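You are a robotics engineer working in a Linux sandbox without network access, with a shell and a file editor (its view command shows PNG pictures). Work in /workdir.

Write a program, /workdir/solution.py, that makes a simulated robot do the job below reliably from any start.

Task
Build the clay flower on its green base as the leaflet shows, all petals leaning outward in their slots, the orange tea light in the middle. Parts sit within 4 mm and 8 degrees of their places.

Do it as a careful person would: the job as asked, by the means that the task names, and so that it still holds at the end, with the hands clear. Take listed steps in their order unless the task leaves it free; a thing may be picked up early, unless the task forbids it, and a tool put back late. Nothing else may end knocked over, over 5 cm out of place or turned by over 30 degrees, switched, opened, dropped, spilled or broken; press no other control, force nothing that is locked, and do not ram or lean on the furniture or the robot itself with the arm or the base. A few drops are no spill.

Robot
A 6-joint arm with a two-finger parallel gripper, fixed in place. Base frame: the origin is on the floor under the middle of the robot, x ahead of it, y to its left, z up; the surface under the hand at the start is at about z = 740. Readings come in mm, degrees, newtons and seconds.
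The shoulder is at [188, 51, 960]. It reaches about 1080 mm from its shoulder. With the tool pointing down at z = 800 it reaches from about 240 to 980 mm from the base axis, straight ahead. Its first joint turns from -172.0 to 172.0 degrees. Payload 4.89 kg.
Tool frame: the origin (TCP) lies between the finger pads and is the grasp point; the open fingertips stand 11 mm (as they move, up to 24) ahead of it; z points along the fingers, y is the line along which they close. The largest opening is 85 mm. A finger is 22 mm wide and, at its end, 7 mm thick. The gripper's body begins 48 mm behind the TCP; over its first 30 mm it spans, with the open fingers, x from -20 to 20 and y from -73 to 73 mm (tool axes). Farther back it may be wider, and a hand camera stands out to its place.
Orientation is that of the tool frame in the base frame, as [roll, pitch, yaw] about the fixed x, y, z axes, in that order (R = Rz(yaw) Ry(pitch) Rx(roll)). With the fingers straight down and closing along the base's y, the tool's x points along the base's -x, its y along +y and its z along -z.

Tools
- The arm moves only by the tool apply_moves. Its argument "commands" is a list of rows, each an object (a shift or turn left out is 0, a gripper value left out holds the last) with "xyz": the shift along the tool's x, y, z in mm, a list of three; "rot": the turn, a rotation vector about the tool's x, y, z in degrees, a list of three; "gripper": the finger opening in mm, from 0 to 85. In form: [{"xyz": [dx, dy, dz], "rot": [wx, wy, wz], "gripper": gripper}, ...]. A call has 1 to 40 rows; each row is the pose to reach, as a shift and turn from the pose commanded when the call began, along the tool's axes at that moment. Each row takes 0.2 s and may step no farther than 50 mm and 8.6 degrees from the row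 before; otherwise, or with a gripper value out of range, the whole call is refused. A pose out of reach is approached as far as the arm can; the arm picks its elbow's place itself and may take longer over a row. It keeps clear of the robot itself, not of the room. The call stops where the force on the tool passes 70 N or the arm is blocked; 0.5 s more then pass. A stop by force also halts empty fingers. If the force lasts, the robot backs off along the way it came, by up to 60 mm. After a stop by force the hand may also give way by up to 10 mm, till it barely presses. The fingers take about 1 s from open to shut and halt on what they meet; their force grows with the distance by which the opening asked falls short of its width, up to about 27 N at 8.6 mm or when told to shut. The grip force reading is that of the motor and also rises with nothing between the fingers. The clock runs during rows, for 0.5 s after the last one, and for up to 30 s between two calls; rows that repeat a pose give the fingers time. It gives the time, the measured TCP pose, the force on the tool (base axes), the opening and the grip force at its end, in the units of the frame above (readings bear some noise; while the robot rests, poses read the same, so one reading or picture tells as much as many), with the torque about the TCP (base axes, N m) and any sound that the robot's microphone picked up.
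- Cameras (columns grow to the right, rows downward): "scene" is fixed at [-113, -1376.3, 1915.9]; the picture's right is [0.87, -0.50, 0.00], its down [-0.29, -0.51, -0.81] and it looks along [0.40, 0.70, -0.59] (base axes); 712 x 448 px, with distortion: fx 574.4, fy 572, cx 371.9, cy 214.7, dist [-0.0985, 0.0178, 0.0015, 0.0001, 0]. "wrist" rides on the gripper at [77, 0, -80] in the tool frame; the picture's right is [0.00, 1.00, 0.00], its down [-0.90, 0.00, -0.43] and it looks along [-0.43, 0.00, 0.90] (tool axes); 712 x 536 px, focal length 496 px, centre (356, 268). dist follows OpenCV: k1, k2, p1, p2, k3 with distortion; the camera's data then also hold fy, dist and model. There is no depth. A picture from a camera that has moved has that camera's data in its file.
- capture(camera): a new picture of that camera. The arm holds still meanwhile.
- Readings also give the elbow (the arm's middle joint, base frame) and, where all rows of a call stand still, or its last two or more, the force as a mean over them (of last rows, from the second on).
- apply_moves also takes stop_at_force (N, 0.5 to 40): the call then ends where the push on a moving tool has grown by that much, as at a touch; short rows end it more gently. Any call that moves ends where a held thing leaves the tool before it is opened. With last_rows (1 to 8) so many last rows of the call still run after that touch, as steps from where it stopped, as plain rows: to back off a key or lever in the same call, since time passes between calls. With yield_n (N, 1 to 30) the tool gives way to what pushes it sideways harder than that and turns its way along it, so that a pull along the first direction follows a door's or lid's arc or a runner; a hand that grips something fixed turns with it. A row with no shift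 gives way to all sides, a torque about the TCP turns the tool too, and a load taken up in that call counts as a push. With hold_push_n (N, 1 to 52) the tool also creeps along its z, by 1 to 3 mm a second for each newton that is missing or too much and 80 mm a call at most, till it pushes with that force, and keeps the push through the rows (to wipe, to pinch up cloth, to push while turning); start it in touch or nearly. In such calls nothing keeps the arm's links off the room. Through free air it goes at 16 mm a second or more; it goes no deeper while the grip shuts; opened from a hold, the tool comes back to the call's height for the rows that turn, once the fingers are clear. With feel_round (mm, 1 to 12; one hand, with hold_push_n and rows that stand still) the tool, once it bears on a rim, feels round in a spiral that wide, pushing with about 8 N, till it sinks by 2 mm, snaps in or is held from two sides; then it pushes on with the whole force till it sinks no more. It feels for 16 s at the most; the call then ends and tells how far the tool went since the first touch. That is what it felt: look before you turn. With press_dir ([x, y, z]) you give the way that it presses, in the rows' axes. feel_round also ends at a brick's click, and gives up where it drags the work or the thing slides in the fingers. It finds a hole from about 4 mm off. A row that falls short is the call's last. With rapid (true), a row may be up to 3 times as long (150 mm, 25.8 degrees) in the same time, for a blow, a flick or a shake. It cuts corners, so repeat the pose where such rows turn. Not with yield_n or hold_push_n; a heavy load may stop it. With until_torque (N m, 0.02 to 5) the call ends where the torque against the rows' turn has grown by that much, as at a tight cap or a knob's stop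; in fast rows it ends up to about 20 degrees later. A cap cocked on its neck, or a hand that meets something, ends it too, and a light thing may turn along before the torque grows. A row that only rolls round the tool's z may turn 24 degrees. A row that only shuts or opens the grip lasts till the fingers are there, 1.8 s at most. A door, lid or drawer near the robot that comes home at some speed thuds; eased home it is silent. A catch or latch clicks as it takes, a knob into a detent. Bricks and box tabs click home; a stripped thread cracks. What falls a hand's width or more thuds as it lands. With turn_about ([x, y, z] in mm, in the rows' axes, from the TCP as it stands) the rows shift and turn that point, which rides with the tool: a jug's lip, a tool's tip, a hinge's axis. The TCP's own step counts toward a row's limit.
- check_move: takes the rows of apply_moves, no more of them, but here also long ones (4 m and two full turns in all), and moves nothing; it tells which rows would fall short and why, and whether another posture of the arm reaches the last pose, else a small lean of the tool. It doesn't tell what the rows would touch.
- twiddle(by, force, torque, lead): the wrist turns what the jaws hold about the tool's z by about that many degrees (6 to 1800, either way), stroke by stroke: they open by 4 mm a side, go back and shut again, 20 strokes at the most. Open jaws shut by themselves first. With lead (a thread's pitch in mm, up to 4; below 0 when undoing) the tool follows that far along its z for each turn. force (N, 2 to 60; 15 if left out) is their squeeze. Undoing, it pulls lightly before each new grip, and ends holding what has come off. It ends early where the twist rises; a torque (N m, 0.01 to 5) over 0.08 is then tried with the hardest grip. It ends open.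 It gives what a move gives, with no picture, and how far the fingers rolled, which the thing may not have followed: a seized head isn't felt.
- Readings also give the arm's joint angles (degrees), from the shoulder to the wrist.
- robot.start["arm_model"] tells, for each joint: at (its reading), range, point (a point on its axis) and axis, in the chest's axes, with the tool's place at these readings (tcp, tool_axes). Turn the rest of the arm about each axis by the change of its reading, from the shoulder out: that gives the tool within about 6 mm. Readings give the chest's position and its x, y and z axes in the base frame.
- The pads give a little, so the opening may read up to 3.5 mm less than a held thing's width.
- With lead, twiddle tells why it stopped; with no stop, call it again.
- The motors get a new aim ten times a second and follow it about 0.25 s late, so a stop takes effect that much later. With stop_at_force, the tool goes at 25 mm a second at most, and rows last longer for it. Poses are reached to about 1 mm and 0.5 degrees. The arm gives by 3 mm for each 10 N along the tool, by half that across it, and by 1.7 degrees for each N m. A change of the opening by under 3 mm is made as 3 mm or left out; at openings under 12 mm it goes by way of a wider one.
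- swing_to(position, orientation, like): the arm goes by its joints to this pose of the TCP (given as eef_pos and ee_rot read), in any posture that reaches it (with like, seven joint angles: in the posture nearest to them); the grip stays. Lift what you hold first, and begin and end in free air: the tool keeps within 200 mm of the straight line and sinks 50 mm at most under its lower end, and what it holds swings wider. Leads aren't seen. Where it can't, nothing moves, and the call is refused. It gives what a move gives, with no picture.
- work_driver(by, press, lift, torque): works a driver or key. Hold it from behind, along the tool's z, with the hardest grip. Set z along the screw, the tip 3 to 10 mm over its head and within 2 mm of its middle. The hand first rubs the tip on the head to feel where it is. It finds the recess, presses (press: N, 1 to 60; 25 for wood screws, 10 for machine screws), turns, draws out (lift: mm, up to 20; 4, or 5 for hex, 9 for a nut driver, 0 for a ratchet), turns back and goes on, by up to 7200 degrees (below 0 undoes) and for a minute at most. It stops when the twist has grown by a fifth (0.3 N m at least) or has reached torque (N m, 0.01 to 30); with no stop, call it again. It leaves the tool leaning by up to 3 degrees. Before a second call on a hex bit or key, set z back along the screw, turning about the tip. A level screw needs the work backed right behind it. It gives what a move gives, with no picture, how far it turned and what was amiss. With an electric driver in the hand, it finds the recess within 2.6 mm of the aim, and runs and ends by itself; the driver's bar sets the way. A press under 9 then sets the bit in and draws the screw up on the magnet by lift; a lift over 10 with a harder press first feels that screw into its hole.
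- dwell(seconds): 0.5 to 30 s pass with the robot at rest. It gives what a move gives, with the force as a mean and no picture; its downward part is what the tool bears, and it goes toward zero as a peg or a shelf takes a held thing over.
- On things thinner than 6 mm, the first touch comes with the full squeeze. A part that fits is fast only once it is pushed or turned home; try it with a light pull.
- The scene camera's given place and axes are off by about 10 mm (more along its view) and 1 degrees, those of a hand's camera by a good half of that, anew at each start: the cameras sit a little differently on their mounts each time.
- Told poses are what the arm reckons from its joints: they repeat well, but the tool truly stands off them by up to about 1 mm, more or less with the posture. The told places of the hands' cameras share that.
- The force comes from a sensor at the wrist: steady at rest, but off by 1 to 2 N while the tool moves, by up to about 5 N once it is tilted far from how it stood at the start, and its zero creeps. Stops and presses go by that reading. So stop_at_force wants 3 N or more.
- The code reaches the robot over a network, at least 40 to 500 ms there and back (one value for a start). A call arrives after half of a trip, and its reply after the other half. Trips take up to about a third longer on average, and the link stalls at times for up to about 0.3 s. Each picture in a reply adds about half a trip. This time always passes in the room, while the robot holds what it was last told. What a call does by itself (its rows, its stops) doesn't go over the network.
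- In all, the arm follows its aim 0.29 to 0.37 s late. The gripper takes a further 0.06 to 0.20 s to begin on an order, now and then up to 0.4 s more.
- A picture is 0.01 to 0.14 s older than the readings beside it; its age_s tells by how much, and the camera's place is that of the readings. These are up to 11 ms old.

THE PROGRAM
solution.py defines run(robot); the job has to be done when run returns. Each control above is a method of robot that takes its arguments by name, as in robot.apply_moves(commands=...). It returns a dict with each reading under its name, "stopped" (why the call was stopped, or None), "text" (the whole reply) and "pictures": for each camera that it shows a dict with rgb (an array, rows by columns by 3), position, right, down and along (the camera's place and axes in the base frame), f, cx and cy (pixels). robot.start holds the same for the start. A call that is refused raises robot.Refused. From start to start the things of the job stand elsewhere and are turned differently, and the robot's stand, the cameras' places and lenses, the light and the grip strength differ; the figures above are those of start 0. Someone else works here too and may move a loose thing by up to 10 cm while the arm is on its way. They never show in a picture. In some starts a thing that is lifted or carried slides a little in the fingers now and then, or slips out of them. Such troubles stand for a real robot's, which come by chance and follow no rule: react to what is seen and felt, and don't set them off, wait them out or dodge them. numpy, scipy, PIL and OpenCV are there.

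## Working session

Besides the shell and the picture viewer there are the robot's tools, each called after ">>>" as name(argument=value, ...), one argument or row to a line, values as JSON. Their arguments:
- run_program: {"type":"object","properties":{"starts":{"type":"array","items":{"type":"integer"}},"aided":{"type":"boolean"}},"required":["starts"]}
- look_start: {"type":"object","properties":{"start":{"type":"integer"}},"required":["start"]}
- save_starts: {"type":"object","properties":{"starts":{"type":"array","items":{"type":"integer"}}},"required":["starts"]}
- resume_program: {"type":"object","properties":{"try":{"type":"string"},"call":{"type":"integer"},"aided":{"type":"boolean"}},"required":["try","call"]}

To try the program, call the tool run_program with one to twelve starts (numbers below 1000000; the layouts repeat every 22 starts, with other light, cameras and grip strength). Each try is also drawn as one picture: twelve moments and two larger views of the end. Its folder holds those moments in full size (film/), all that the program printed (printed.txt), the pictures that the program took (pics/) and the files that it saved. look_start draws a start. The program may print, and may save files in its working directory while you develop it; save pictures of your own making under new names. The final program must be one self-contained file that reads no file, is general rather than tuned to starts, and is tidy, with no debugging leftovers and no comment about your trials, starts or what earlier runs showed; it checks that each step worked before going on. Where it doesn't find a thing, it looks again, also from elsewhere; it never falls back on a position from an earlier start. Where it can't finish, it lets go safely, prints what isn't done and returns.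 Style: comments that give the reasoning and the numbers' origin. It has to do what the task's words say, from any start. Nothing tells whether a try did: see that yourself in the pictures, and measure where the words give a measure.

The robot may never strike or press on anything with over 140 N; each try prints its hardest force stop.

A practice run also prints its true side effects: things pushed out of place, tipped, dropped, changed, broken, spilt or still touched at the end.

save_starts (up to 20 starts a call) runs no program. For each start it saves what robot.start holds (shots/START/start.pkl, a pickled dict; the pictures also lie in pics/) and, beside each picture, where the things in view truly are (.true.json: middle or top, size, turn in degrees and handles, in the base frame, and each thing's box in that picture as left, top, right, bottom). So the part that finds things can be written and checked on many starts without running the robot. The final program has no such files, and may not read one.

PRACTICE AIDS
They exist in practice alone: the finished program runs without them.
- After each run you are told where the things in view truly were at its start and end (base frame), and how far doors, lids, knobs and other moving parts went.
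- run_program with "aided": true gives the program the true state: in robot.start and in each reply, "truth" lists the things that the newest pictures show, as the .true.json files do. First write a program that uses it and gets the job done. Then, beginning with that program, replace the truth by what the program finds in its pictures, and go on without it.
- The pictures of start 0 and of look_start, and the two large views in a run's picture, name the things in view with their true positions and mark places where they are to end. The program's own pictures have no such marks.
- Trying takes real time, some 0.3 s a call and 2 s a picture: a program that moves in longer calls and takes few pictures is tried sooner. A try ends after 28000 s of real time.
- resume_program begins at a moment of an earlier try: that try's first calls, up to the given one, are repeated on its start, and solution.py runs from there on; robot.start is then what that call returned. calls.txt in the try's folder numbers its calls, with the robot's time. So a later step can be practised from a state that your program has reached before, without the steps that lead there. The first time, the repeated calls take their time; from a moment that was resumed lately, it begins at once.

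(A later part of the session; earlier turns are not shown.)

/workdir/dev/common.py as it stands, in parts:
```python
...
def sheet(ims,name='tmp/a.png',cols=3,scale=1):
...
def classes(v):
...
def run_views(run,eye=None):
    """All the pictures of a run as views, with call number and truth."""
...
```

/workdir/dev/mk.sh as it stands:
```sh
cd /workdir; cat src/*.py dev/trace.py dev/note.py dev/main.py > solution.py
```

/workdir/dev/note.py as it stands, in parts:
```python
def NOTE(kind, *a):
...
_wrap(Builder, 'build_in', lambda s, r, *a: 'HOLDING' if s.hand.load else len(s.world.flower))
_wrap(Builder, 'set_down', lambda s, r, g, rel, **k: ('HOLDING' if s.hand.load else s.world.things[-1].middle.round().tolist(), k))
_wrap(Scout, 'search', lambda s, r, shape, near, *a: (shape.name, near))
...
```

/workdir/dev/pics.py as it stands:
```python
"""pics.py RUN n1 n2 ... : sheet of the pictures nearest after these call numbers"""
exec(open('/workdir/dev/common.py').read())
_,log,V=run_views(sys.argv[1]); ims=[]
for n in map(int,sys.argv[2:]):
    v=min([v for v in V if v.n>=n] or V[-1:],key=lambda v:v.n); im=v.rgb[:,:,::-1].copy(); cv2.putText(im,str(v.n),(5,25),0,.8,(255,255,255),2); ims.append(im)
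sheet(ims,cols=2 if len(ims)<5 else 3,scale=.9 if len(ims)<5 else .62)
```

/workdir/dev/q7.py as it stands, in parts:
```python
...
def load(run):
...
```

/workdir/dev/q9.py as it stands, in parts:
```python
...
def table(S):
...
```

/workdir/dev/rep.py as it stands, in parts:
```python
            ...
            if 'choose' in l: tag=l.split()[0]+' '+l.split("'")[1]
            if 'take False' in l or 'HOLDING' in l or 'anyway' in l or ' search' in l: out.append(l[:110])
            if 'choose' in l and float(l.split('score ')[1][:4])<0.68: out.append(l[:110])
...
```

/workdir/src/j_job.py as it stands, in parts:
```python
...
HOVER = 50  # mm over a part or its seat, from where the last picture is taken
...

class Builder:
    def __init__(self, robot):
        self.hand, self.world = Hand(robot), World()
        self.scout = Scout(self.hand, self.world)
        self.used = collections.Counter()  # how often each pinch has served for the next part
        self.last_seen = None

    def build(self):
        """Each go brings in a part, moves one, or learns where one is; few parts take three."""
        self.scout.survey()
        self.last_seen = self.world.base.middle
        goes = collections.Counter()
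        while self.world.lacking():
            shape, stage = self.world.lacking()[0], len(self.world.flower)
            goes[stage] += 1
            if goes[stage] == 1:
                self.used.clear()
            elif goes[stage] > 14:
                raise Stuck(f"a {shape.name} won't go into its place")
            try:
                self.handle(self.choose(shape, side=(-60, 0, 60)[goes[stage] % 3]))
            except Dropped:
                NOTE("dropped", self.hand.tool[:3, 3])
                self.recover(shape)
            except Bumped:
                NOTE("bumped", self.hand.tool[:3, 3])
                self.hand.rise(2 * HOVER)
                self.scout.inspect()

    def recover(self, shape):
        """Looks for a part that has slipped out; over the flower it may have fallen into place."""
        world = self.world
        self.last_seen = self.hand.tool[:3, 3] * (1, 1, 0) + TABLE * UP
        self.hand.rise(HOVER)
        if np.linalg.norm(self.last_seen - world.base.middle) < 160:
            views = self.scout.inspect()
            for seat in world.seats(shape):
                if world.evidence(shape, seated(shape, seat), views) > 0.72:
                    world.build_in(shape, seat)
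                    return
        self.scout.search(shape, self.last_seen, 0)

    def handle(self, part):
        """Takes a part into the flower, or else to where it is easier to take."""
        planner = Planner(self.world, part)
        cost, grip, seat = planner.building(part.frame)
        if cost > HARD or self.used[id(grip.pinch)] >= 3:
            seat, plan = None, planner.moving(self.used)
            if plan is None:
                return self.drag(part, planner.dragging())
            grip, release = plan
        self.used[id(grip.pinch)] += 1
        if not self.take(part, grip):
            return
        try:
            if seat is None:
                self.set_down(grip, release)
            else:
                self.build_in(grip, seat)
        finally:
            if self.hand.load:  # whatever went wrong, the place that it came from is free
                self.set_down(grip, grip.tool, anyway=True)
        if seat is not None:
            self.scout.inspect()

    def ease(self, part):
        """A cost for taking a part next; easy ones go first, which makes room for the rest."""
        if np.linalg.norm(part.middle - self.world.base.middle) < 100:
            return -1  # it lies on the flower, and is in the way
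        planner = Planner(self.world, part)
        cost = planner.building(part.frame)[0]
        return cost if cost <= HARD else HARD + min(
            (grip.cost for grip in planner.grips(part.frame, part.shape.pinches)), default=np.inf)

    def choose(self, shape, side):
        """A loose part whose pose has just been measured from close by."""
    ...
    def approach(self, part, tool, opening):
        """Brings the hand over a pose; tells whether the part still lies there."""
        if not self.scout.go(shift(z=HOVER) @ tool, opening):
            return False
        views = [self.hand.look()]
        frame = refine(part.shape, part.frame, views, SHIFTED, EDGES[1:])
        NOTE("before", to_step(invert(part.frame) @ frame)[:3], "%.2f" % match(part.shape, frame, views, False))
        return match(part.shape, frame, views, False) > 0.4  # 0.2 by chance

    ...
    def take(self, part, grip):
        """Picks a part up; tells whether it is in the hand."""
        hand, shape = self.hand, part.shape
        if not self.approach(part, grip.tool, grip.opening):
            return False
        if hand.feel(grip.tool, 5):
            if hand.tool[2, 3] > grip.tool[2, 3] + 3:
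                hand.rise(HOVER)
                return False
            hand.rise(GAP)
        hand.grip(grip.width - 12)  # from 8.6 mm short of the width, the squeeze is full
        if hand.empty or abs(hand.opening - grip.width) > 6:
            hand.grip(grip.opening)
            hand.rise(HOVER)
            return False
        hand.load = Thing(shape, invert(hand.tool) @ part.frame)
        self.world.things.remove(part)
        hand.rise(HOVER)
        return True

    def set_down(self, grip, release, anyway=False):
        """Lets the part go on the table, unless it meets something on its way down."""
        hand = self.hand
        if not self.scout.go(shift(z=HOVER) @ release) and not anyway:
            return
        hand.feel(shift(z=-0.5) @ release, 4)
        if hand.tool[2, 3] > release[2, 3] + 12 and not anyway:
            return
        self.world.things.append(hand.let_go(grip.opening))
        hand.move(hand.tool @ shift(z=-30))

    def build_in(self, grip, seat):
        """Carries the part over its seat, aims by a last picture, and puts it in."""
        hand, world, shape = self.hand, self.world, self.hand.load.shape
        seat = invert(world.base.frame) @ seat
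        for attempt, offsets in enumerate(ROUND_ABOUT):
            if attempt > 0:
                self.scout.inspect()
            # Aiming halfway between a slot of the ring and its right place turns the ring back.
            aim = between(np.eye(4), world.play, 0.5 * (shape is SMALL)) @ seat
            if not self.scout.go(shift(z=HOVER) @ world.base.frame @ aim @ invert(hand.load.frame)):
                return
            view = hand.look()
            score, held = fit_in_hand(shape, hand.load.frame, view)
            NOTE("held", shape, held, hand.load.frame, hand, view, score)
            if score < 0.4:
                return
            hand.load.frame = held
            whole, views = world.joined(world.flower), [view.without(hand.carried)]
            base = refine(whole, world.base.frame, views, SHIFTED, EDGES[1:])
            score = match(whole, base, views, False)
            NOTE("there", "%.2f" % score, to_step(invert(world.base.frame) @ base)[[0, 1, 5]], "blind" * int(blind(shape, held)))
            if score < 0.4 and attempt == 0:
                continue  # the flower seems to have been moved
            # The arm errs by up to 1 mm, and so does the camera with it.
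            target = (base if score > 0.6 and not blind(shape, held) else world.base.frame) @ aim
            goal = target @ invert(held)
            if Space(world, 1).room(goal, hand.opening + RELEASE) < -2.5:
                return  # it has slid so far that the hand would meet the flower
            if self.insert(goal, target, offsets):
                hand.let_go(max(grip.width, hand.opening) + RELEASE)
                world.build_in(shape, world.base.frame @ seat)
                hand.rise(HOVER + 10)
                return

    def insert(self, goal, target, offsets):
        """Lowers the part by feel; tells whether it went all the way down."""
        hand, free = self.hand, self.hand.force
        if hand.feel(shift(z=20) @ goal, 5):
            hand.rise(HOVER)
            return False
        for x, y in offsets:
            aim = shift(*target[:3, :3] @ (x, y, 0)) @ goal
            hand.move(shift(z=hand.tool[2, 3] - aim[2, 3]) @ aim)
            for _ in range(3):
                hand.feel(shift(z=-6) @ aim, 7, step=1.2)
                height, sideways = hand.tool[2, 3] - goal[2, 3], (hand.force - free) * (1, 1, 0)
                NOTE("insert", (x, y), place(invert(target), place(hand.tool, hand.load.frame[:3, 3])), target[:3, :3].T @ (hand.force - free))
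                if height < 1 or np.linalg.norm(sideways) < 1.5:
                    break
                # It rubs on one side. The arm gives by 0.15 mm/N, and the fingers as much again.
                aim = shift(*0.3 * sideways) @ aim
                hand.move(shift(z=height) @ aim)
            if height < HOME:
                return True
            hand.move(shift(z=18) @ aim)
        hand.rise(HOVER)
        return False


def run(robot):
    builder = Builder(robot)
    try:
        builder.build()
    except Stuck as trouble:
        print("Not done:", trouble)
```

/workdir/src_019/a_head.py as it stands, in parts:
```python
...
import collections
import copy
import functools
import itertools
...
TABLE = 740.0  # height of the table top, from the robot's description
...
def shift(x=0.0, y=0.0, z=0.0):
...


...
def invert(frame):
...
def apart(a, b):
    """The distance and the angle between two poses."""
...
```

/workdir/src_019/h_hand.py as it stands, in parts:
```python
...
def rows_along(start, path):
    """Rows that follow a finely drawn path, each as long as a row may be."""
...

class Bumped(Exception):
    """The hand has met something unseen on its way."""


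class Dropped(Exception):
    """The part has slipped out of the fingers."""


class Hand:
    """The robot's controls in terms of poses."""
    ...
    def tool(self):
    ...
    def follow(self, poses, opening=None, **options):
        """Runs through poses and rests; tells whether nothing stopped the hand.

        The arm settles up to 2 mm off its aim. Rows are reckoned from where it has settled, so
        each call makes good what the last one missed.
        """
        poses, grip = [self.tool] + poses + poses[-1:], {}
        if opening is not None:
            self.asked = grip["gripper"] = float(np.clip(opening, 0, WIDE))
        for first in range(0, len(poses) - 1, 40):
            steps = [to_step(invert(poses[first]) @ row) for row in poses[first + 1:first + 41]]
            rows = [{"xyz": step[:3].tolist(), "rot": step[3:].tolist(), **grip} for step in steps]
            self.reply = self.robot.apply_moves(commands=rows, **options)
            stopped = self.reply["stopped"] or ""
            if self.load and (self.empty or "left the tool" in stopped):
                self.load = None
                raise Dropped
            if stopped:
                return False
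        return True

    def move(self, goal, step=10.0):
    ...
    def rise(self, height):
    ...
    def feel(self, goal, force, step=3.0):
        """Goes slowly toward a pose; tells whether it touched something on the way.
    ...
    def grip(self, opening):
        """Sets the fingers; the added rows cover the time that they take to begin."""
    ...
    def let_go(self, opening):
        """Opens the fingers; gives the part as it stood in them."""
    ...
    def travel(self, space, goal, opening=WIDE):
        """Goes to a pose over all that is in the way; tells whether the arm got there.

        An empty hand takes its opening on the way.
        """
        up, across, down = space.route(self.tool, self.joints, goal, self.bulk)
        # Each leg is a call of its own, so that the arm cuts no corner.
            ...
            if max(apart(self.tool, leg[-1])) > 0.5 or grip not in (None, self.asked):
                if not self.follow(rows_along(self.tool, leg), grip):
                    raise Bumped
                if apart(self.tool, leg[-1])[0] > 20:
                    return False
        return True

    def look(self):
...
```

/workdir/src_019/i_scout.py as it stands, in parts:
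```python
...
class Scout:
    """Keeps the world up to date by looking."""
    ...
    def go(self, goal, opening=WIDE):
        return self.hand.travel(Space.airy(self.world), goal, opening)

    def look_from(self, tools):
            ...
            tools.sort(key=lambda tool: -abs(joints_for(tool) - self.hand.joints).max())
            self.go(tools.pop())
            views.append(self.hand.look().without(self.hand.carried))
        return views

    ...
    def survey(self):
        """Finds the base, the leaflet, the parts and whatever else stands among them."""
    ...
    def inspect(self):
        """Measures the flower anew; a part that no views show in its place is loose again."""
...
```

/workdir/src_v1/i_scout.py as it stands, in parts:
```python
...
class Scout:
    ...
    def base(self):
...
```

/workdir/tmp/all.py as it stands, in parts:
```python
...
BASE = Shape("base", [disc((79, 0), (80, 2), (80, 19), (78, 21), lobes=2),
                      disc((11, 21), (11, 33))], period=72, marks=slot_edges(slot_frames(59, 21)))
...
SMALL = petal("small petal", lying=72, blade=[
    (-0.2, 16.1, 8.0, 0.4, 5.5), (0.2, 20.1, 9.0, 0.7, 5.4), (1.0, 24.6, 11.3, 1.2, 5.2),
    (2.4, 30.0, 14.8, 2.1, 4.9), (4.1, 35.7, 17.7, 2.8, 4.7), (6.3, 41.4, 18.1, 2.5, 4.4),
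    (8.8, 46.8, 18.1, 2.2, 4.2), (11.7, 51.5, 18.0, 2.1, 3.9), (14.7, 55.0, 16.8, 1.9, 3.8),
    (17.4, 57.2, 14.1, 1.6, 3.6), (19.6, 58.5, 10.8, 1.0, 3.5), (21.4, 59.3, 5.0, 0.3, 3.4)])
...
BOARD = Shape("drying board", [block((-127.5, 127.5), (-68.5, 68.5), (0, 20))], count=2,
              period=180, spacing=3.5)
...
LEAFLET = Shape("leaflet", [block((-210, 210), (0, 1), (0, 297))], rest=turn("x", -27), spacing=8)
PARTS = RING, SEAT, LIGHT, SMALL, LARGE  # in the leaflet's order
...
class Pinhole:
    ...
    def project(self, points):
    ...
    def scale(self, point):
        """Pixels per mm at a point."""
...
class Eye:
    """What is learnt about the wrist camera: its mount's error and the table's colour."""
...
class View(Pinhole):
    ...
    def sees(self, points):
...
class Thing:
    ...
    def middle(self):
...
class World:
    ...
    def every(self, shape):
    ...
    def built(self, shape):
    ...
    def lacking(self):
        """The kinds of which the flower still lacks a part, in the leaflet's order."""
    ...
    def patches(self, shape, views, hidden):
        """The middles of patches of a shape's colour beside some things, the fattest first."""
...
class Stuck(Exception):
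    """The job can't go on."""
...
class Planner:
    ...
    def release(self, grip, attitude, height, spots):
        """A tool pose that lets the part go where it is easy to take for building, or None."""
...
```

View /workdir/runs/020_start19/film.png

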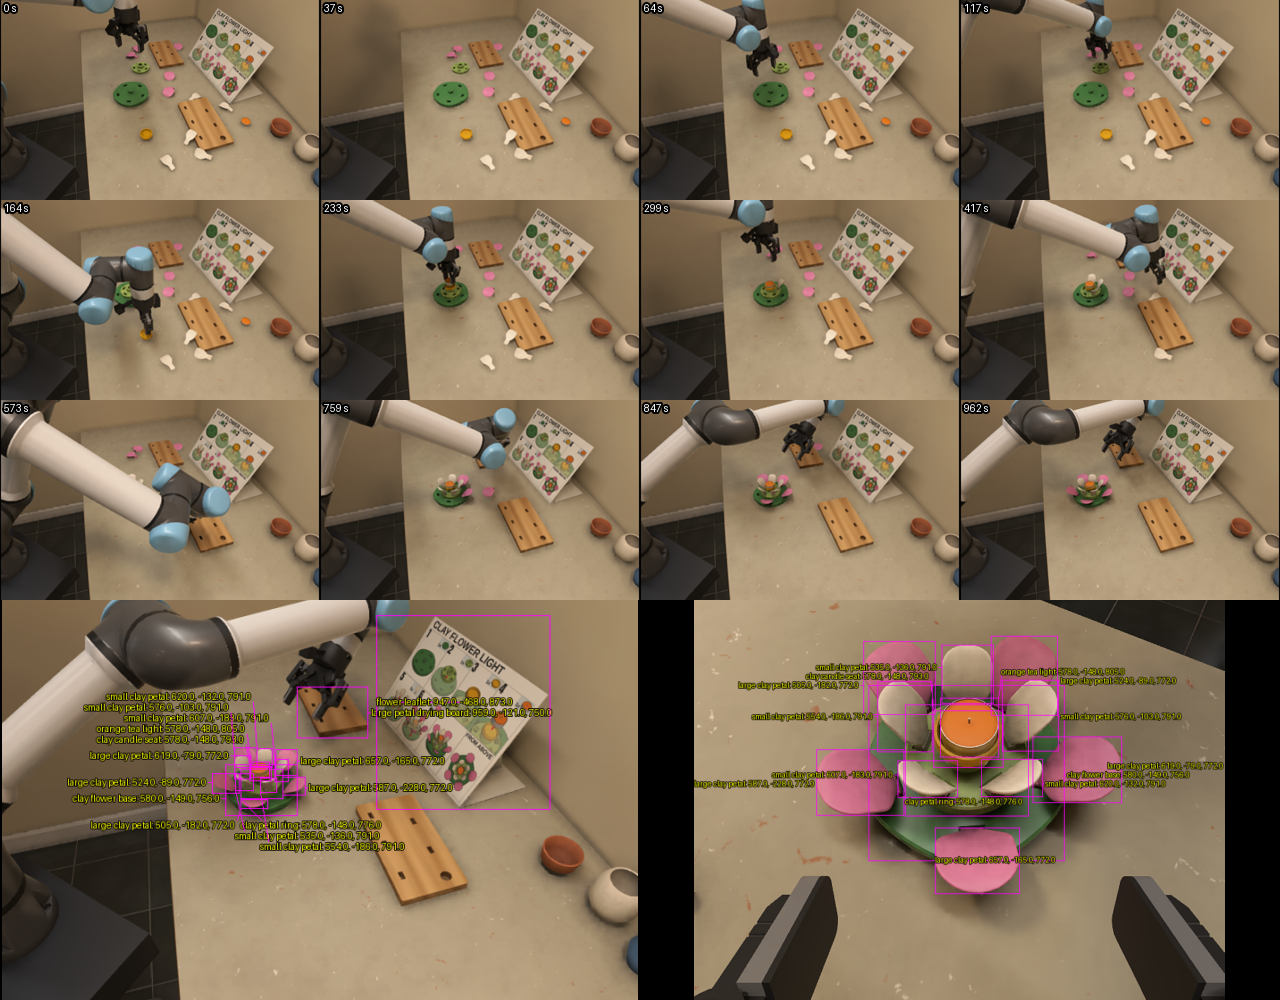

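```bash
cd /workdir && python3 - <<'EOF'
p='src/j_job.py'; s=open(p).read()
a=s.index('class Builder:'); b=s.index('    def recover(self')
s=s[:a]+'''class Builder:
    def __init__(self, robot):
        self.hand, self.world = Hand(robot), World()
        self.scout = Scout(self.hand, self.world)
        self.used = collections.Counter()  # how often each pinch has served for the next part
        self.last_seen = None  # where a part was last
        self.last_grip = None

    def build(self):
        """Each go brings in a part, moves one, or learns where one is; few parts take three."""
        self.scout.survey()
        self.last_seen = self.world.base.middle
        goes, setbacks = collections.Counter(), collections.Counter()
        while self.world.lacking():
            shape, stage = self.world.lacking()[0], len(self.world.flower)
            goes[stage] += 1
            if goes[stage] == 1:
                self.used.clear()
            elif goes[stage] > 20:
                raise Stuck(f"a {shape.name} won't go into its place")
            try:
                if self.hand.load:  # the last go has failed
                    self.put_back()
                    self.scout.inspect()
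                self.handle(self.choose(shape, side=(-60, 0, 60)[goes[stage] % 3]))
            except Dropped:
                NOTE("dropped", self.hand.tool[:3, 3])
                self.recover(shape)
            except Bumped:
                NOTE("bumped", self.hand.tool[:3, 3])
                self.hand.rise(HOVER)
            except Stuck as trouble:
                NOTE("ALERT stuck", trouble)
                setbacks[stage] += 1
                if setbacks[stage] == 3:
                    raise

    def give_up(self, trouble):
        """Tells what is missing, and leaves the hand empty and clear of the table."""
        print(f"Not done: {trouble}.")
        for shape in self.world.lacking():
            print(f"Not built in: {shape.count - len(self.world.built(shape))} x {shape.name}")
        with contextlib.suppress(Stuck, self.hand.robot.Refused):
            if self.hand.load:
                self.put_back()
        with contextlib.suppress(Stuck, self.hand.robot.Refused):
            if self.hand.load:  # with no way back, it goes onto whatever is under it
                self.hand.feel(shift(z=TABLE - self.hand.tool[2, 3]) @ self.hand.tool, 4)
                self.hand.let_go(self.last_grip.opening)
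            self.hand.rise(max(0, TABLE + 200 - self.hand.tool[2, 3]))

'''+s[b:]
a=s.index('        self.used[id(grip.pinch)] += 1'); b=s.index('    def ease(self')
s=s[:a]+'''        self.used[id(grip.pinch)] += 1
        if not self.take(part, grip):
            return
        if seat is None:
            self.set_down(release, tolerance=12)
        elif self.build_in(seat):
            self.scout.inspect()

'''+s[b:]
s=s.replace('''        hand.load = Thing(shape, invert(hand.tool) @ part.frame)
''','''        hand.load, self.last_grip = Thing(shape, invert(hand.tool) @ part.frame), grip
''')
a=s.index('    def set_down(self'); b=s.index('        seat = invert(world.base.frame) @ seat')
s=s[:a]+'''    def set_down(self, release, tolerance):
        """Lets the part go at a pose, unless it meets something too high over it."""
        hand = self.hand
        self.scout.go(shift(z=HOVER) @ release)
        hand.feel(shift(z=-0.5) @ release, 4)
        if hand.tool[2, 3] < release[2, 3] + tolerance:
            self.world.things.append(hand.let_go(self.last_grip.opening))
            hand.move(hand.tool @ shift(z=-30))

    def put_back(self):
        self.set_down(self.last_grip.tool, tolerance=np.inf)

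    def build_in(self, seat):
        """Carries the part over its seat, aims by a last picture, and tells whether it went in."""
        hand, world, shape = self.hand, self.world, self.hand.load.shape
'''+s[b:]
a=s.index('            if not self.scout.go(shift(z=HOVER) @ world.base.frame @ aim'); b=s.index('    def insert(self')
t=s[a:b].replace('''            if not self.scout.go(shift(z=HOVER) @ world.base.frame @ aim @ invert(hand.load.frame)):
                return
''','''            self.scout.go(shift(z=HOVER) @ world.base.frame @ aim @ invert(hand.load.frame))
''').replace('''score < 0.4:
                return
''','''score < 0.4:
                break
''').replace('return  # it has','break  # it has').replace('max(grip.width,','max(self.last_grip.width,').replace('''                return

''','''                return True
        return False

''')
s=s[:a]+t+s[b:]
s=s.replace('''        if not self.scout.go(shift(z=HOVER) @ tool, opening):
            return False
''','''        self.scout.go(shift(z=HOVER) @ tool, opening)
''')
s=s.replace('''    except Stuck as trouble:
        print("Not done:", trouble)
''','''    except (Stuck, robot.Refused) as trouble:
        builder.give_up(trouble)
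''')
open(p,'w').write(s)

p='src/h_hand.py'; s=open(p).read()
s=s.replace('class Bumped(Exception):','class Bumped(Stuck):').replace('class Dropped(Exception):','class Dropped(Stuck):')
s=s.replace('"""The hand has met something unseen on its way."""','"""The hand hasn\'t got to where it was sent."""')
s=s.replace('''                raise Dropped
''','''                raise Dropped("a part has slipped out of the fingers")
''')
s=s.replace('''"""Goes to a pose over all that is in the way; tells whether the arm got there.

        An empty hand takes its opening on the way.
        """''','''"""Goes to a pose over all that is in the way; an empty hand takes its opening meanwhile."""''')
s=s.replace('''                if not self.follow(rows_along(self.tool, leg), grip):
                    raise Bumped
                if apart(self.tool, leg[-1])[0] > 20:
                    return False
        return True
''','''                unhindered = self.follow(rows_along(self.tool, leg), grip)
                if not unhindered or apart(self.tool, leg[-1])[0] > 20:
                    raise Bumped("the arm is held up on its way")
''')
open(p,'w').write(s)

p='src/i_scout.py'; s=open(p).read()
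s=s.replace('''        return self.hand.travel(Space''','''        self.hand.travel(Space''')
s=s.replace('''            self.go(tools.pop())
            views''','''            with contextlib.suppress(Bumped):  # a picture from short of the pose is of use too
                self.go(tools.pop())
            views''')
open(p,'w').write(s)
p='src/a_head.py'; s=open(p).read()
s=s.replace('import copy\n','import contextlib\nimport copy\n')
open(p,'w').write(s)
p='dev/note.py'; s=open(p).read()
s=s.replace("lambda s, r, g, rel, **k:","lambda s, r, rel, **k:")
open(p,'w').write(s)
p='dev/rep.py'; s=open(p).read()
s=s.replace("'anyway' in l","'inf}' in l")
open(p,'w').write(s)
EOF
sed -n '/def build_in/,/def insert/p' src/j_job.py; sh dev/mk.sh; python3 -c "import solution"
```

```text
    def build_in(self, seat):
        """Carries the part over its seat, aims by a last picture, and tells whether it went in."""
        hand, world, shape = self.hand, self.world, self.hand.load.shape
        seat = invert(world.base.frame) @ seat
        for attempt, offsets in enumerate(ROUND_ABOUT):
            if attempt > 0:
                self.scout.inspect()
            # Aiming halfway between a slot of the ring and its right place turns the ring back.
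            aim = between(np.eye(4), world.play, 0.5 * (shape is SMALL)) @ seat
            self.scout.go(shift(z=HOVER) @ world.base.frame @ aim @ invert(hand.load.frame))
            view = hand.look()
            score, held = fit_in_hand(shape, hand.load.frame, view)
            NOTE("held", shape, held, hand.load.frame, hand, view, score)
            if score < 0.4:
                break
            hand.load.frame = held
            whole, views = world.joined(world.flower), [view.without(hand.carried)]
            base = refine(whole, world.base.frame, views, SHIFTED, EDGES[1:])
            score = match(whole, base, views, False)
            NOTE("there", "%.2f" % score, to_step(invert(world.base.frame) @ base)[[0, 1, 5]], "blind" * int(blind(shape, held)))
            if score < 0.4 and attempt == 0:
                continue  # the flower seems to have been moved
            # The arm errs by up to 1 mm, and so does the camera with it.
            target = (base if score > 0.6 and not blind(shape, held) else world.base.frame) @ aim
            goal = target @ invert(held)
            if Space(world, 1).room(goal, hand.opening + RELEASE) < -2.5:
                break  # it has slid so far that the hand would meet the flower
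            if self.insert(goal, target, offsets):
                hand.let_go(max(self.last_grip.width, hand.opening) + RELEASE)
                world.build_in(shape, world.base.frame @ seat)
                hand.rise(HOVER + 10)
                return True
        return False

    def insert(self, goal, target, offsets):
```

>>> run_program(
  starts=[7,13,16,21],
  aided=true,
)

```text
start 7: the program ran to its end; ended at 1608 s after 721 calls; force stops 0; side effects: none; picture: runs/021_start7/film.png
truly, at the start (base frame, mm): clay flower base middle [477.0, 545.0, 756.0], turned -57.0 degrees; clay petal ring middle [343.0, 436.0, 755.0], turned 23.0 degrees; clay candle seat middle [594.0, 262.0, 751.0], turned 69.0 degrees; orange tea light middle [281.0, 548.0, 747.0], turned 140.0 degrees; large clay petal middle [391.0, 920.0, 743.0], turned 106.0 degrees; large clay petal middle [559.0, 650.0, 743.0], turned 99.0 degrees; large clay petal middle [266.0, 747.0, 754.0], turned -13.0 degrees; large clay petal middle [423.0, 782.0, 754.0], turned 129.0 degrees; large clay petal middle [118.0, 652.0, 743.0], turned 175.0 degrees; small clay petal middle [673.0, 574.0, 751.0], turned -127.0 degrees; small clay petal middle [659.0, 359.0, 744.0], turned 34.0 degrees; small clay petal middle [604.0, 420.0, 744.0], turned -147.0 degrees; small clay petal middle [942.0, 436.0, 744.0], turned -84.0 degrees; small clay petal middle [894.0, 312.0, 744.0], turned -110.0 degrees
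truly, at the end (base frame, mm): clay flower base middle [477.0, 545.0, 756.0], turned -57.0 degrees; clay petal ring middle [476.0, 545.0, 776.0], turned 15.0 degrees; clay candle seat middle [476.0, 545.0, 793.0], turned 95.0 degrees; orange tea light middle [476.0, 546.0, 805.0], turned 122.0 degrees; large clay petal middle [391.0, 920.0, 743.0], turned 106.0 degrees; large clay petal middle [559.0, 650.0, 743.0], turned 99.0 degrees; large clay petal middle [266.0, 747.0, 754.0], turned -13.0 degrees; large clay petal middle [423.0, 782.0, 754.0], turned 129.0 degrees; large clay petal middle [118.0, 652.0, 743.0], turned 175.0 degrees; small clay petal middle [673.0, 574.0, 751.0], turned -127.0 degrees; small clay petal middle [438.0, 520.0, 791.0], turned 123.0 degrees; small clay petal middle [440.0, 573.0, 791.0], turned 51.0 degrees; small clay petal middle [521.0, 542.0, 791.0], turned -93.0 degrees; small clay petal middle [492.0, 587.0, 791.0], turned -21.0 degrees; flower leaflet middle [684.0, 802.0, 873.0], turned -39.0 degrees; large petal drying board middle [343.0, 767.0, 750.0], turned -39.0 degrees
Not done: there is no way to grip a small petal.
Not built in: 1 x small petal
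Not built in: 5 x large petal

start 13: the program ran to its end; ended at 853 s after 414 calls; force stops 0; side effects: none; picture: runs/021_start13/film.png
truly, at the start (base frame, mm): clay flower base middle [484.0, 625.0, 756.0], turned 133.0 degrees; clay petal ring middle [161.0, 501.0, 755.0], turned 131.0 degrees; clay candle seat middle [661.0, 219.0, 751.0], turned -162.0 degrees; orange tea light middle [432.0, 391.0, 747.0], turned -152.0 degrees; large clay petal middle [365.0, 929.0, 743.0], turned -67.0 degrees; large clay petal middle [383.0, 494.0, 743.0], turned 111.0 degrees; large clay petal middle [375.0, 710.0, 754.0], turned 64.0 degrees; large clay petal middle [73.0, 719.0, 743.0], turned 61.0 degrees; large clay petal middle [87.0, 879.0, 743.0], turned -55.0 degrees; small clay petal middle [800.0, 461.0, 744.0], turned -139.0 degrees; small clay petal middle [301.0, 434.0, 744.0], turned 71.0 degrees; small clay petal middle [360.0, 316.0, 744.0], turned -110.0 degrees; small clay petal middle [619.0, 289.0, 750.0], turned 17.0 degrees; small clay petal middle [458.0, 292.0, 744.0], turned 124.0 degrees; small petal drying board middle [647.0, 425.0, 750.0], turned -48.0 degrees
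truly, at the end (base frame, mm): clay flower base middle [484.0, 625.0, 756.0], turned 133.0 degrees; clay petal ring middle [485.0, 626.0, 776.0], turned 133.0 degrees; clay candle seat middle [485.0, 625.0, 793.0], turned -127.0 degrees; orange tea light middle [485.0, 624.0, 805.0], turned -153.0 degrees; large clay petal middle [365.0, 929.0, 743.0], turned -67.0 degrees; large clay petal middle [565.0, 637.0, 772.0], turned -83.0 degrees; large clay petal middle [415.0, 665.0, 772.0], turned 61.0 degrees; large clay petal middle [500.0, 705.0, 772.0], turned -11.0 degrees; large clay petal middle [174.0, 776.0, 743.0], turned -60.0 degrees; small clay petal middle [476.0, 582.0, 791.0], turned 169.0 degrees; small clay petal middle [519.0, 656.0, 791.0], turned -47.0 degrees; small clay petal middle [467.0, 667.0, 791.0], turned 25.0 degrees; small clay petal middle [441.0, 621.0, 791.0], turned 97.0 degrees; small clay petal middle [525.0, 604.0, 791.0], turned -119.0 degrees; large petal drying board middle [314.0, 822.0, 750.0], turned -47.0 degrees
~~~~~~^^^^^^^^^^^^^^^^^^^^^^^^^^^^^^^^
  File "solution.py", line 1470, in go
    self.hand.travel(Space.airy(self.world), goal, opening)
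    ~~~~~~~~~~~~~~~~^^^^^^^^^^^^^^^^^^^^^^^^^^^^^^^^^^^^^^^
  File "solution.py", line 1433, in travel
    up, across, down = space.route(self.tool, self.joints, goal, self.bulk)
                       ~~~~~~~~~~~^^^^^^^^^^^^^^^^^^^^^^^^^^^^^^^^^^^^^^^^^
  File "solution.py", line 1125, in route
    turned = joints_for(goal, slack=2) - joints
             ~~~~~~~~~~~~~~~~~~~~~~~~~~^~~~~~~~
TypeError: unsupported operand type(s) for -: 'NoneType' and 'float'

start 16: the program ran to its end; ended at 1079 s after 522 calls; force stops 0; side effects: none; picture: runs/021_start16/film.png
truly, at the start (base frame, mm): clay flower base middle [343.0, 578.0, 756.0], turned 43.0 degrees; clay petal ring middle [465.0, 734.0, 755.0], turned -137.0 degrees; clay candle seat middle [549.0, 279.0, 751.0], turned 108.0 degrees; orange tea light middle [168.0, 516.0, 747.0], turned 148.0 degrees; large clay petal middle [117.0, 829.0, 743.0], turned 69.0 degrees; large clay petal middle [210.0, 689.0, 743.0], turned 45.0 degrees; large clay petal middle [409.0, 792.0, 744.0], turned -142.0 degrees; large clay petal middle [6.0, 769.0, 743.0], turned 141.0 degrees; large clay petal middle [124.0, 663.0, 743.0], turned -69.0 degrees; small clay petal middle [767.0, 532.0, 744.0], turned -31.0 degrees; small clay petal middle [542.0, 565.0, 744.0], turned -72.0 degrees; small clay petal middle [465.0, 356.0, 744.0], turned -39.0 degrees; small clay petal middle [433.0, 467.0, 744.0], turned -5.0 degrees; small clay petal middle [751.0, 356.0, 756.0], turned 30.0 degrees
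truly, at the end (base frame, mm): clay flower base middle [343.0, 578.0, 756.0], turned 43.0 degrees; clay petal ring middle [344.0, 576.0, 776.0], turned -101.0 degrees; clay candle seat middle [344.0, 577.0, 793.0], turned 135.0 degrees; orange tea light middle [344.0, 577.0, 805.0], turned 104.0 degrees; large clay petal middle [271.0, 542.0, 772.0], turned 115.0 degrees; large clay petal middle [289.0, 636.0, 772.0], turned 43.0 degrees; large clay petal middle [354.0, 497.0, 772.0], turned -173.0 degrees; large clay petal middle [422.0, 561.0, 772.0], turned -101.0 degrees; large clay petal middle [383.0, 647.0, 772.0], turned -29.0 degrees; small clay petal middle [375.0, 543.0, 791.0], turned -137.0 degrees; small clay petal middle [322.0, 537.0, 791.0], turned 151.0 degrees; small clay petal middle [338.0, 621.0, 791.0], turned 7.0 degrees; small clay petal middle [300.0, 585.0, 791.0], turned 79.0 degrees; small clay petal middle [385.0, 595.0, 791.0], turned -65.0 degrees; large petal drying board middle [264.0, 819.0, 750.0], turned -46.0 degrees; small petal drying board middle [651.0, 442.0, 750.0], turned -43.0 degrees

start 21: the program ran to its end; ended at 949 s after 480 calls; force stops 0; side effects: none; picture: runs/021_start21/film.png
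truly, at the start (base frame, mm): clay flower base middle [272.0, 473.0, 756.0], turned 120.0 degrees; clay petal ring middle [127.0, 625.0, 755.0], turned 36.0 degrees; clay candle seat middle [818.0, 438.0, 751.0], turned 119.0 degrees; orange tea light middle [386.0, 364.0, 747.0], turned -47.0 degrees; large clay petal middle [293.0, 903.0, 747.0], turned -147.0 degrees; large clay petal middle [90.0, 723.0, 743.0], turned -71.0 degrees; large clay petal middle [329.0, 650.0, 743.0], turned 11.0 degrees; large clay petal middle [329.0, 807.0, 754.0], turned 52.0 degrees; large clay petal middle [256.0, 993.0, 743.0], turned -178.0 degrees; small clay petal middle [514.0, 297.0, 744.0], turned -139.0 degrees; small clay petal middle [757.0, 601.0, 744.0], turned 143.0 degrees; small clay petal middle [431.0, 566.0, 744.0], turned -93.0 degrees; small clay petal middle [588.0, 665.0, 744.0], turned -14.0 degrees; small clay petal middle [501.0, 760.0, 744.0], turned -108.0 degrees
truly, at the end (base frame, mm): clay flower base middle [271.0, 473.0, 756.0], turned 120.0 degrees; clay petal ring middle [272.0, 473.0, 776.0], turned -24.0 degrees; clay candle seat middle [272.0, 473.0, 793.0], turned 160.0 degrees; orange tea light middle [272.0, 473.0, 805.0], turned -40.0 degrees; large clay petal middle [203.0, 433.0, 772.0], turned 120.0 degrees; large clay petal middle [353.0, 466.0, 772.0], turned -96.0 degrees; large clay petal middle [305.0, 547.0, 772.0], turned -24.0 degrees; large clay petal middle [290.0, 395.0, 772.0], turned -168.0 degrees; large clay petal middle [212.0, 526.0, 772.0], turned 48.0 degrees; small clay petal middle [263.0, 517.0, 791.0], turned 12.0 degrees; small clay petal middle [306.0, 443.0, 791.0], turned -132.0 degrees; small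 clay petal middle [311.0, 496.0, 791.0], turned -59.0 degrees; small clay petal middle [227.0, 478.0, 791.0], turned 84.0 degrees; small clay petal middle [254.0, 432.0, 791.0], turned 156.0 degrees; large petal drying board middle [212.0, 854.0, 750.0], turned -42.0 degrees; small petal drying board middle [609.0, 471.0, 750.0], turned -45.0 degrees
```

```bash
cd /workdir && python3 dev/rep.py 021 | cut -c1-200; tail -30 runs/021_start13/dbg.txt | cut -c1-160
```

```text
== 021_start13 #53 t94 survey ([1, 1, 1, 1, 5, 5, 2, 1], 'calib', [-3.6, 2.4, 12.4, 0.1, -
  #414 large petal Traceback (most recent call last):
  #414 large petal TypeError: unsupported operand type(s) for -: 'NoneType' and 'float'
  moves 3 blind 0 printed: ~~~~~~^^^^^^^^^^^^^^^^^^^^^^^^^^^^^^^^
  File "solution.py", line 1470, in go
    self.hand.travel(Space.airy(self.world), goal, opening)
    ~~~~~~~~~~~~~~~~^^^^^^^^^^^^^^^^^^^^^^^^^^^^^^^^^^^^^^^
  
  moved []
== 021_start16 #52 t93 survey ([1, 1, 1, 1, 5, 5, 2, 1], 'calib', [-6.1, -2.6, -4.9, 0.3, 
  #118 t223 take False toll 0.0 cost 0.31 lean 0 cam -0.0 width 38.0/58.4 open 58
  #131 tea light held fit: d [ 1.49  0.22 -2.47] rot [-0.    0.28  0.01] edge 0.62>0.95 score 0.92 w 38.4
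  #131 tea light insert (0, 0) [-0.09 -0.06  2.86] [0.07 0.49 1.1 ]
  #131 tea light parts worst 0.66 1.2 0
  #159 small petal base [-0.02  1.18 -0.33] 0.81
  #289 t573 search ('small petal', array([541.05, 565.14, 744.06]))
  #422 large petal    #427 F [1.1, 1.1, 4.0] stopped in row 4: the held thing left the tool; the commanded pose is now the measured one | 
  #429 t869 take False toll 0.0 cost 3.45 lean 45 cam 0.7 width 51.7/71.6 open 72
  moves 4 blind 0 printed: 
  moved [(115, 'orange tea light', [170.0, 601.0, 747.0], (85, 0)), (427, 'large petal drying board', [264.0, 819.0, 750.0], (3, 32))]
== 021_start21 #52 t90 survey ([1, 1, 1, 1, 5, 5, 2, 1], 'calib', [1.0, -2.3, -5.1, -0.4, 
  #57 ring before [-0.17  0.28  0.  ] 0.25
  #60 t107 take False toll 0.0 cost 0.24 lean 0 cam 0.0 width 35.4/55.1 open 55
  moves 4 blind 0 printed: 
  moved []
== 021_start7 #48 t84 survey ([1, 1, 1, 1, 4, 5, 2, 1], 'calib', [1.1, -0.4, 14.9, -0.3, 
  #81 candle seat insert (0, 0) [-0.48  0.12  3.31] [0.46 0.19 1.8 ]
  #270 small petal    ALERT drag [-21.65 -12.5    0.  ] [0.03 0.36 0.94] 0.0
  #270 small petal    ALERT dragged [-21.57 -12.34  -0.86] [ 0.  -0.8  1.6]
  #291 small petal    ALERT drag [-21.65 -12.5    0.  ] [0.47 0.14 0.94] 0.0
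  #291 small petal    ALERT dragged [-21.23 -12.46  -0.86] [-0.5  0.3  1.8]
  #306 small petal    ALERT drag [-21.65 -12.5    0.  ] [0.27 0.23 1.04] 0.0
  #306 small petal    ALERT dragged [-21.33 -12.37  -0.66] [-1.  0.  2.]
  #327 small petal    ALERT drag [-21.65 -12.5    0.  ] [ 0.36 -0.62  0.84] 0.0
  #327 small petal    ALERT dragged [-21.24 -12.62  -0.66] [ 0.  -1.2  2.8]
  #348 small petal    ALERT drag [-21.65 -12.5    0.  ] [ 0.34 -0.24  0.94] 0.0
  #348 small petal    ALERT dragged [-21.26 -12.44  -0.16] [0.  0.2 0.9]
  #363 small petal    ALERT drag [-21.65 -12.5    0.  ] [0.25 0.66 0.64] 0.0
  #363 small petal    ALERT dragged [-21.55 -12.34  -0.76] [ 0.  -0.4  1.1]
  #377 small petal    ALERT drag [-21.65 -12.5    0.  ] [0.01 0.36 1.14] 0.0
  #377 small petal    ALERT dragged [-22.09 -12.84  -0.96] [-0.6  0.3  2.5]
  #398 small petal    ALERT drag [-21.65 -12.5    0.  ] [0.11 0.32 0.94] 0.0
  #398 small petal    ALERT dragged [-21.99 -11.98  -0.66] [0.1 0.6 0.9]
  #411 small petal    ALERT drag [-21.65 -12.5    0.  ] [-0.08 -0.18  0.94] 0.0
  #411 small petal    ALERT dragged [-21.58 -13.18  -0.66] [-0.6 -0.8  2.4]
  #431 small petal    ALERT drag [-21.65 -12.5    0.  ] [0.05 0.31 0.84] 0.0
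  #431 small petal    ALERT dragged [-21.55 -11.89  -0.16] [-0.2  0.3  0.7]
  #446 small petal    ALERT drag [-21.65 -12.5    0.  ] [ 0.21 -0.14  0.84] 0.0
  #446 small petal    ALERT dragged [-21.89 -12.34  -0.86] [ 0.  -0.1  1. ]
  #465 small petal    ALERT drag [-21.65 -12.5    0.  ] [0.07 0.24 1.04] 0.0
  #465 small petal    ALERT dragged [-21.33 -11.56  -0.86] [ 0.2 -0.2  1.5]
  #478 small petal    ALERT drag [-21.65 -12.5    0.  ] [0.53 0.15 1.04] 0.0
  #478 small petal    ALERT dragged [-21.47 -12.75   1.54] [1.3 0.9 4.2]
  #557 t1239 search ('small petal', array([675.93, 603.09, 757.08]))
  #576 t1284 choose ('small petal', [779.0, 620.0, 754.0], 'tilt', '83', 'score 0.37')
  #576 small petal    ALERT stuck there is no way to grip a small petal
  #614 t1368 search ('small petal', array([779.14, 619.61, 754.15]))
  #576 small petal    ALERT stuck a small petal can't be found
  #706 t1574 search ('small petal', array([503.23, 911.22, 761.03]))
  #720 t1601 choose ('small petal', [530.0, 817.0, 764.0], 'tilt', '112', 'score 0.48')
  #720 small petal    ALERT stuck there is no way to grip a small petal
  moves 3 blind 1 printed: Not done: there is no way to grip a small petal.
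Not built in: 1 x small petal
Not built in: 5 x large petal

  moved []
    builder.build()
    ~~~~~~~~~~~~~^^
  File "solution.py", line 1622, in build
    self.handle(self.choose(shape, side=(-60, 0, 60)[goes[stage] % 3]))
    ~~~~~~~~~~~^^^^^^^^^^^^^^^^^^^^^^^^^^^^^^^^^^^^^^^^^^^^^^^^^^^^^^^^
  File "solution.py", line 1893, in g
    rec = self.hand.robot; STATES[(name, getattr(rec, 'n', None) or len(rec.log))] = _state(self); return f(self, *a, **k)
                                                                                                          ~^^^^^^^^^^^^^^^
  File "solution.py", line 1672, in handle
    if not self.take(part, grip):
           ~~~~~~~~~^^^^^^^^^^^^
  File "solution.py", line 1871, in g
    r = f(self, *a, **k)
  File "solution.py", line 1741, in take
    if not self.approach(part, grip.tool, grip.opening):
           ~~~~~~~~~~~~~^^^^^^^^^^^^^^^^^^^^^^^^^^^^^^^
  File "solution.py", line 1716, in approach
    self.scout.go(shift(z=HOVER) @ tool, opening)
    ~~~~~~~~~~~~~^^^^^^^^^^^^^^^^^^^^^^^^^^^^^^^^
  File "solution.py", line 1470, in go
    self.hand.travel(Space.airy(self.world), goal, opening)
    ~~~~~~~~~~~~~~~~^^^^^^^^^^^^^^^^^^^^^^^^^^^^^^^^^^^^^^^
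  File "solution.py", line 1433, in travel
    up, across, down = space.route(self.tool, self.joints, goal, self.bulk)
                       ~~~~~~~~~~~^^^^^^^^^^^^^^^^^^^^^^^^^^^^^^^^^^^^^^^^^
  File "solution.py", line 1125, in route
    turned = joints_for(goal, slack=2) - joints
             ~~~~~~~~~~~~~~~~~~~~~~~~~~^~~~~~~~
TypeError: unsupported operand type(s) for -: 'NoneType' and 'float'
```

```bash
cd /workdir && python3 dev/pics.py 021_start7 266 269 272 285 && cp tmp/a.png tmp/b.png; sed -n '/^#2[5-9][0-9]/,/^#300/p' runs/021_start7/dbg.txt | head -24 | cut -c1-170; sed -n '/^#41[0-9]/,/^#46/p' runs/021_start16/dbg.txt | head -24 | cut -c1-170;  head -8 runs/021_start21/dbg.txt | cut -c1-200
```

```text
#251 t553 take True toll 0.0 cost 0.68 lean 30 cam -0.5 width 36.1/35.9 open 56
   held fit: d [-1.06 -0.02  1.34] rot [-0.54 -0.98  0.35] edge 0.76>0.86 score 0.86 w 35.9
   there 0.99 [0.17 0.06 0.  ] blind
   insert (0, 0) [-0.12 -0.46 -0.98] [ 0.03 -0.14  1.3 ]
#260 t575 build_in 6
   base [-0.03  0.24  0.03] 0.78
   ring [-0.06 -0.02 -0.03] 0.80
   parts ca 0.79/1.2/1 te 0.91/1.4/0 sm 0.92/0.6/0 sm 0.89/0.3/0 sm 0.84/0.1/1
#265 t584 inspect 
#270 t593 choose ('small petal', [603.0, 421.0, 744.0], 'tilt', '72', 'score 0.75')
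   before [-0.06 -0.   -0.01] 0.91
   ALERT drag [-21.65 -12.5    0.  ] [0.03 0.36 0.94] 0.0
   ALERT dragged [-21.57 -12.34  -0.86] [ 0.  -0.8  1.6]
#278 t618 drag 
#291 t638 choose ('small petal', [604.0, 421.0, 744.0], 'tilt', '72', 'score 0.82')
   before [ 0.24 -0.04 -0.12] 0.89
   ALERT drag [-21.65 -12.5    0.  ] [0.47 0.14 0.94] 0.0
   ALERT dragged [-21.23 -12.46  -0.86] [-0.5  0.3  1.8]
#299 t664 drag 
#306 t674 choose ('small petal', [604.0, 421.0, 744.0], 'tilt', '72', 'score 0.84')
   before [-0.02 -0.06 -0.19] 0.91
   ALERT drag [-21.65 -12.5    0.  ] [0.27 0.23 1.04] 0.0
   ALERT dragged [-21.33 -12.37  -0.66] [-1.  0.  2.]
#314 t699 drag 
#416 t842 inspect 
#422 t854 choose ('large petal', [118.0, 829.0, 743.0], 'tilt', '51', 'score 0.81')
   before [0.05 0.41 0.52] 0.85
   #427 F [1.1, 1.1, 4.0] stopped in row 4: the held thing left the tool; the commanded pose is now the measured one | 
#429 t869 take False toll 0.0 cost 3.45 lean 45 cam 0.7 width 51.7/71.6 open 72
#434 t876 choose ('large petal', [125.0, 828.0, 744.0], 'tilt', '54', 'score 0.80')
   before [ 0.98 -0.47 -0.73] 0.83
#440 t892 take True toll 1.0 cost 1.87 lean 7 cam 0.0 width 55.8/55.5 open 76
#446 t906 set_down ([200.0, 675.0, 745.0], {'tolerance': 12})
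#453 t916 choose ('large petal', [200.0, 676.0, 743.0], 'tilt', '52', 'score 0.80')
   before [-0.07  0.79  1.01] 0.87
#460 t936 take True toll 0.0 cost 0.82 lean 40 cam 0.6 width 51.7/52.0 open 72
#52 t90 survey ([1, 1, 1, 1, 5, 5, 2, 1], 'calib', [1.0, -2.3, -5.1, -0.4, -0.2, 0.0], 'unsure', [('small petal', [1059.0, 491.0], 0.46), ('small petal', [1010.0, 529.0], 0.35), ('small petal', [1099.
#57 t102 choose ('ring', [127.0, 625.0, 756.0], 'tilt', '0', 'score 0.71')
   before [-0.17  0.28  0.  ] 0.25
#60 t107 take False toll 0.0 cost 0.24 lean 0 cam 0.0 width 35.4/55.1 open 55
#72 t122 choose ('ring', [68.0, 614.0, 756.0], 'tilt', '0', 'score 0.74')
   before [-0.26  0.09  0.  ] 0.79
#77 t136 take True toll 0.0 cost 0.24 lean 0 cam -0.0 width 35.4/35.6 open 55
   held fit: d [ 1.17  0.02 -0.99] rot [ 0.19  0.47 -0.05] edge 0.60>0.86 score 0.87 w 35.6
```

View /workdir/tmp/b.png

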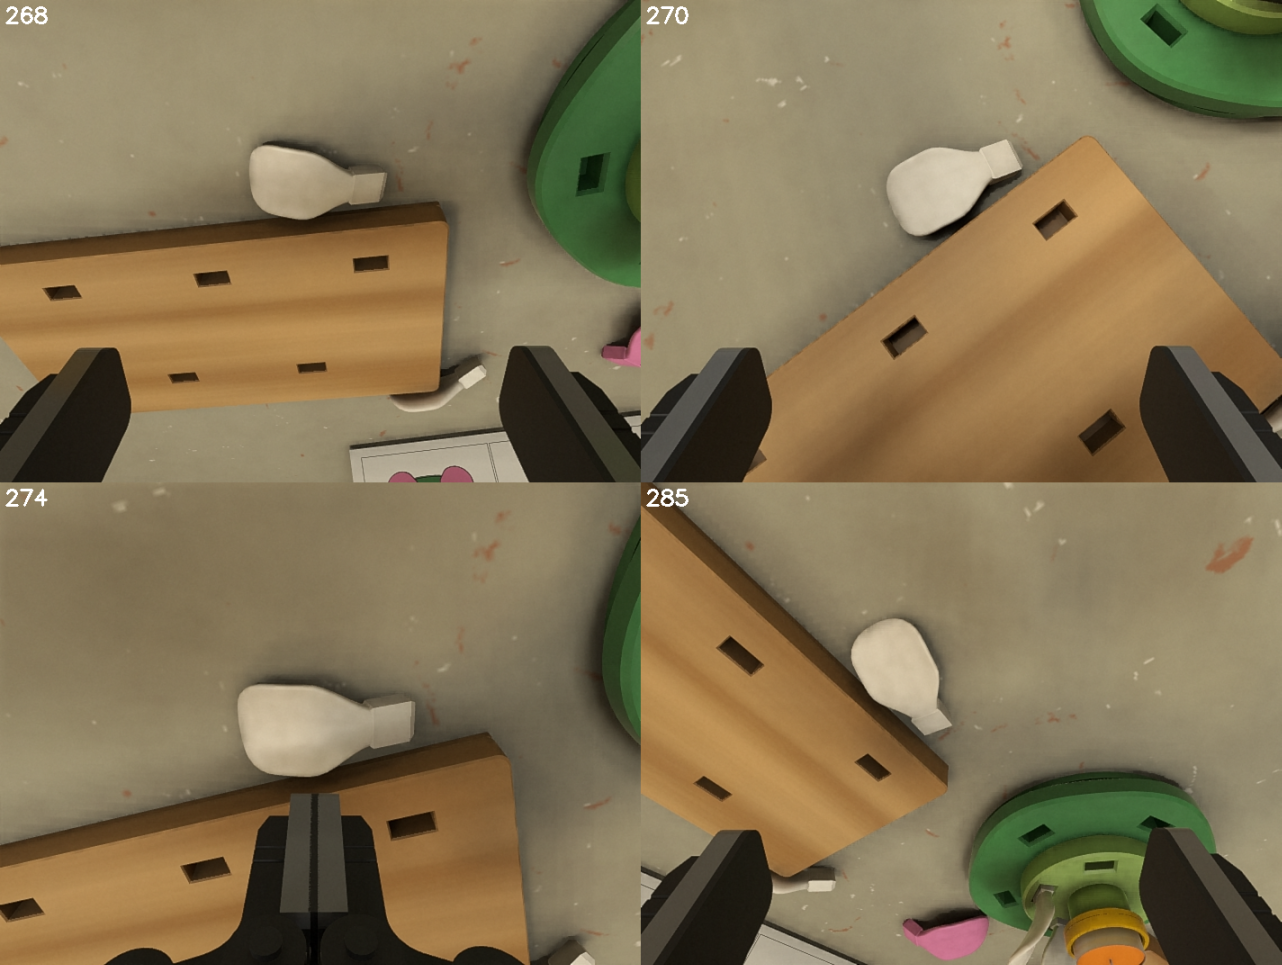

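```bash
cd /workdir && cat > dev/st.py <<'EOF'
exec(open('/workdir/dev/common.py').read())
NAME={s.name:s for s in PARTS+(BASE,BOARD,LEAFLET)}
def NOTE(*a): pass
def state(run,n,kind=None):
    S=pickle.load(open(f'/workdir/runs/{run}/states.pkl','rb')); k=max((k for k in S if k[1]<=n and kind in (None,k[0])),key=lambda k:k[1]); D=S[k]
    w=World(); w.clutter,w.tabletop,w.fence=D['clutter'],D['tabletop'],D['fence']
    for nm,f,seat,sc in D['things']:
        t=Thing(NAME[nm],f,sc); t.seat=seat; w.things.append(t)
    eye=Eye(); eye.error,eye.tints=D['err'],D['tints']
    return w,eye,D
def nearest(w,p,shape=None): return min((t for t in w.things if shape in (None,t.shape)),key=lambda t:np.linalg.norm(t.middle[:2]-p[:2]))
def crop(im,v,p,r=70,size=210):
    u=v.project(np.array(p,float)); r=r*v.scale(np.array(p,float))
    M=np.array([[size/2/r,0,size/2-u[0]*size/2/r],[0,size/2/r,size/2-u[1]*size/2/r]])
    return cv2.warpAffine(np.ascontiguousarray(im),M,(size,size))
EOF
cat > dev/u1.py <<'EOF'
exec(open('/workdir/dev/st.py').read())
run='021_start7'; w,eye,D=state(run,500)
_,log,V=run_views(run,eye); P=np.array([673,574,753.])
ims=[]
for v in V:
    if v.sees(P[None])[0] and (v.n<50 or 520<v.n<600):
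        sp=[s for s in w.patches(SMALL,[v],w.every(SMALL)) if np.linalg.norm(s-P)<45]
        print(v.n,'%.2f'%v.scale(P),sp)
        a=crop(v.rgb[:,:,::-1],v,P,60,160); cv2.putText(a,str(v.n),(3,15),0,.5,(255,255,255)); ims.append(np.vstack([a,crop(classes(v),v,P,60,160)]))
sheet(ims[:24],cols=8)
EOF
python3 dev/u1.py
```

```text
3 0.95 []
6 1.00 []
9 0.85 [array([654.17, 586.28, 752.  ])]
12 1.07 []
27 0.94 []
33 1.37 []
36 1.04 []
39 1.39 []
42 1.45 []
521 1.22 []
524 1.14 []
527 1.52 []
560 2.34 [array([650.92, 583.54, 752.  ])]
563 2.34 []
576 3.27 []
579 1.39 []
582 1.34 []
585 1.22 []
587 1.53 []
590 0.90 []
```

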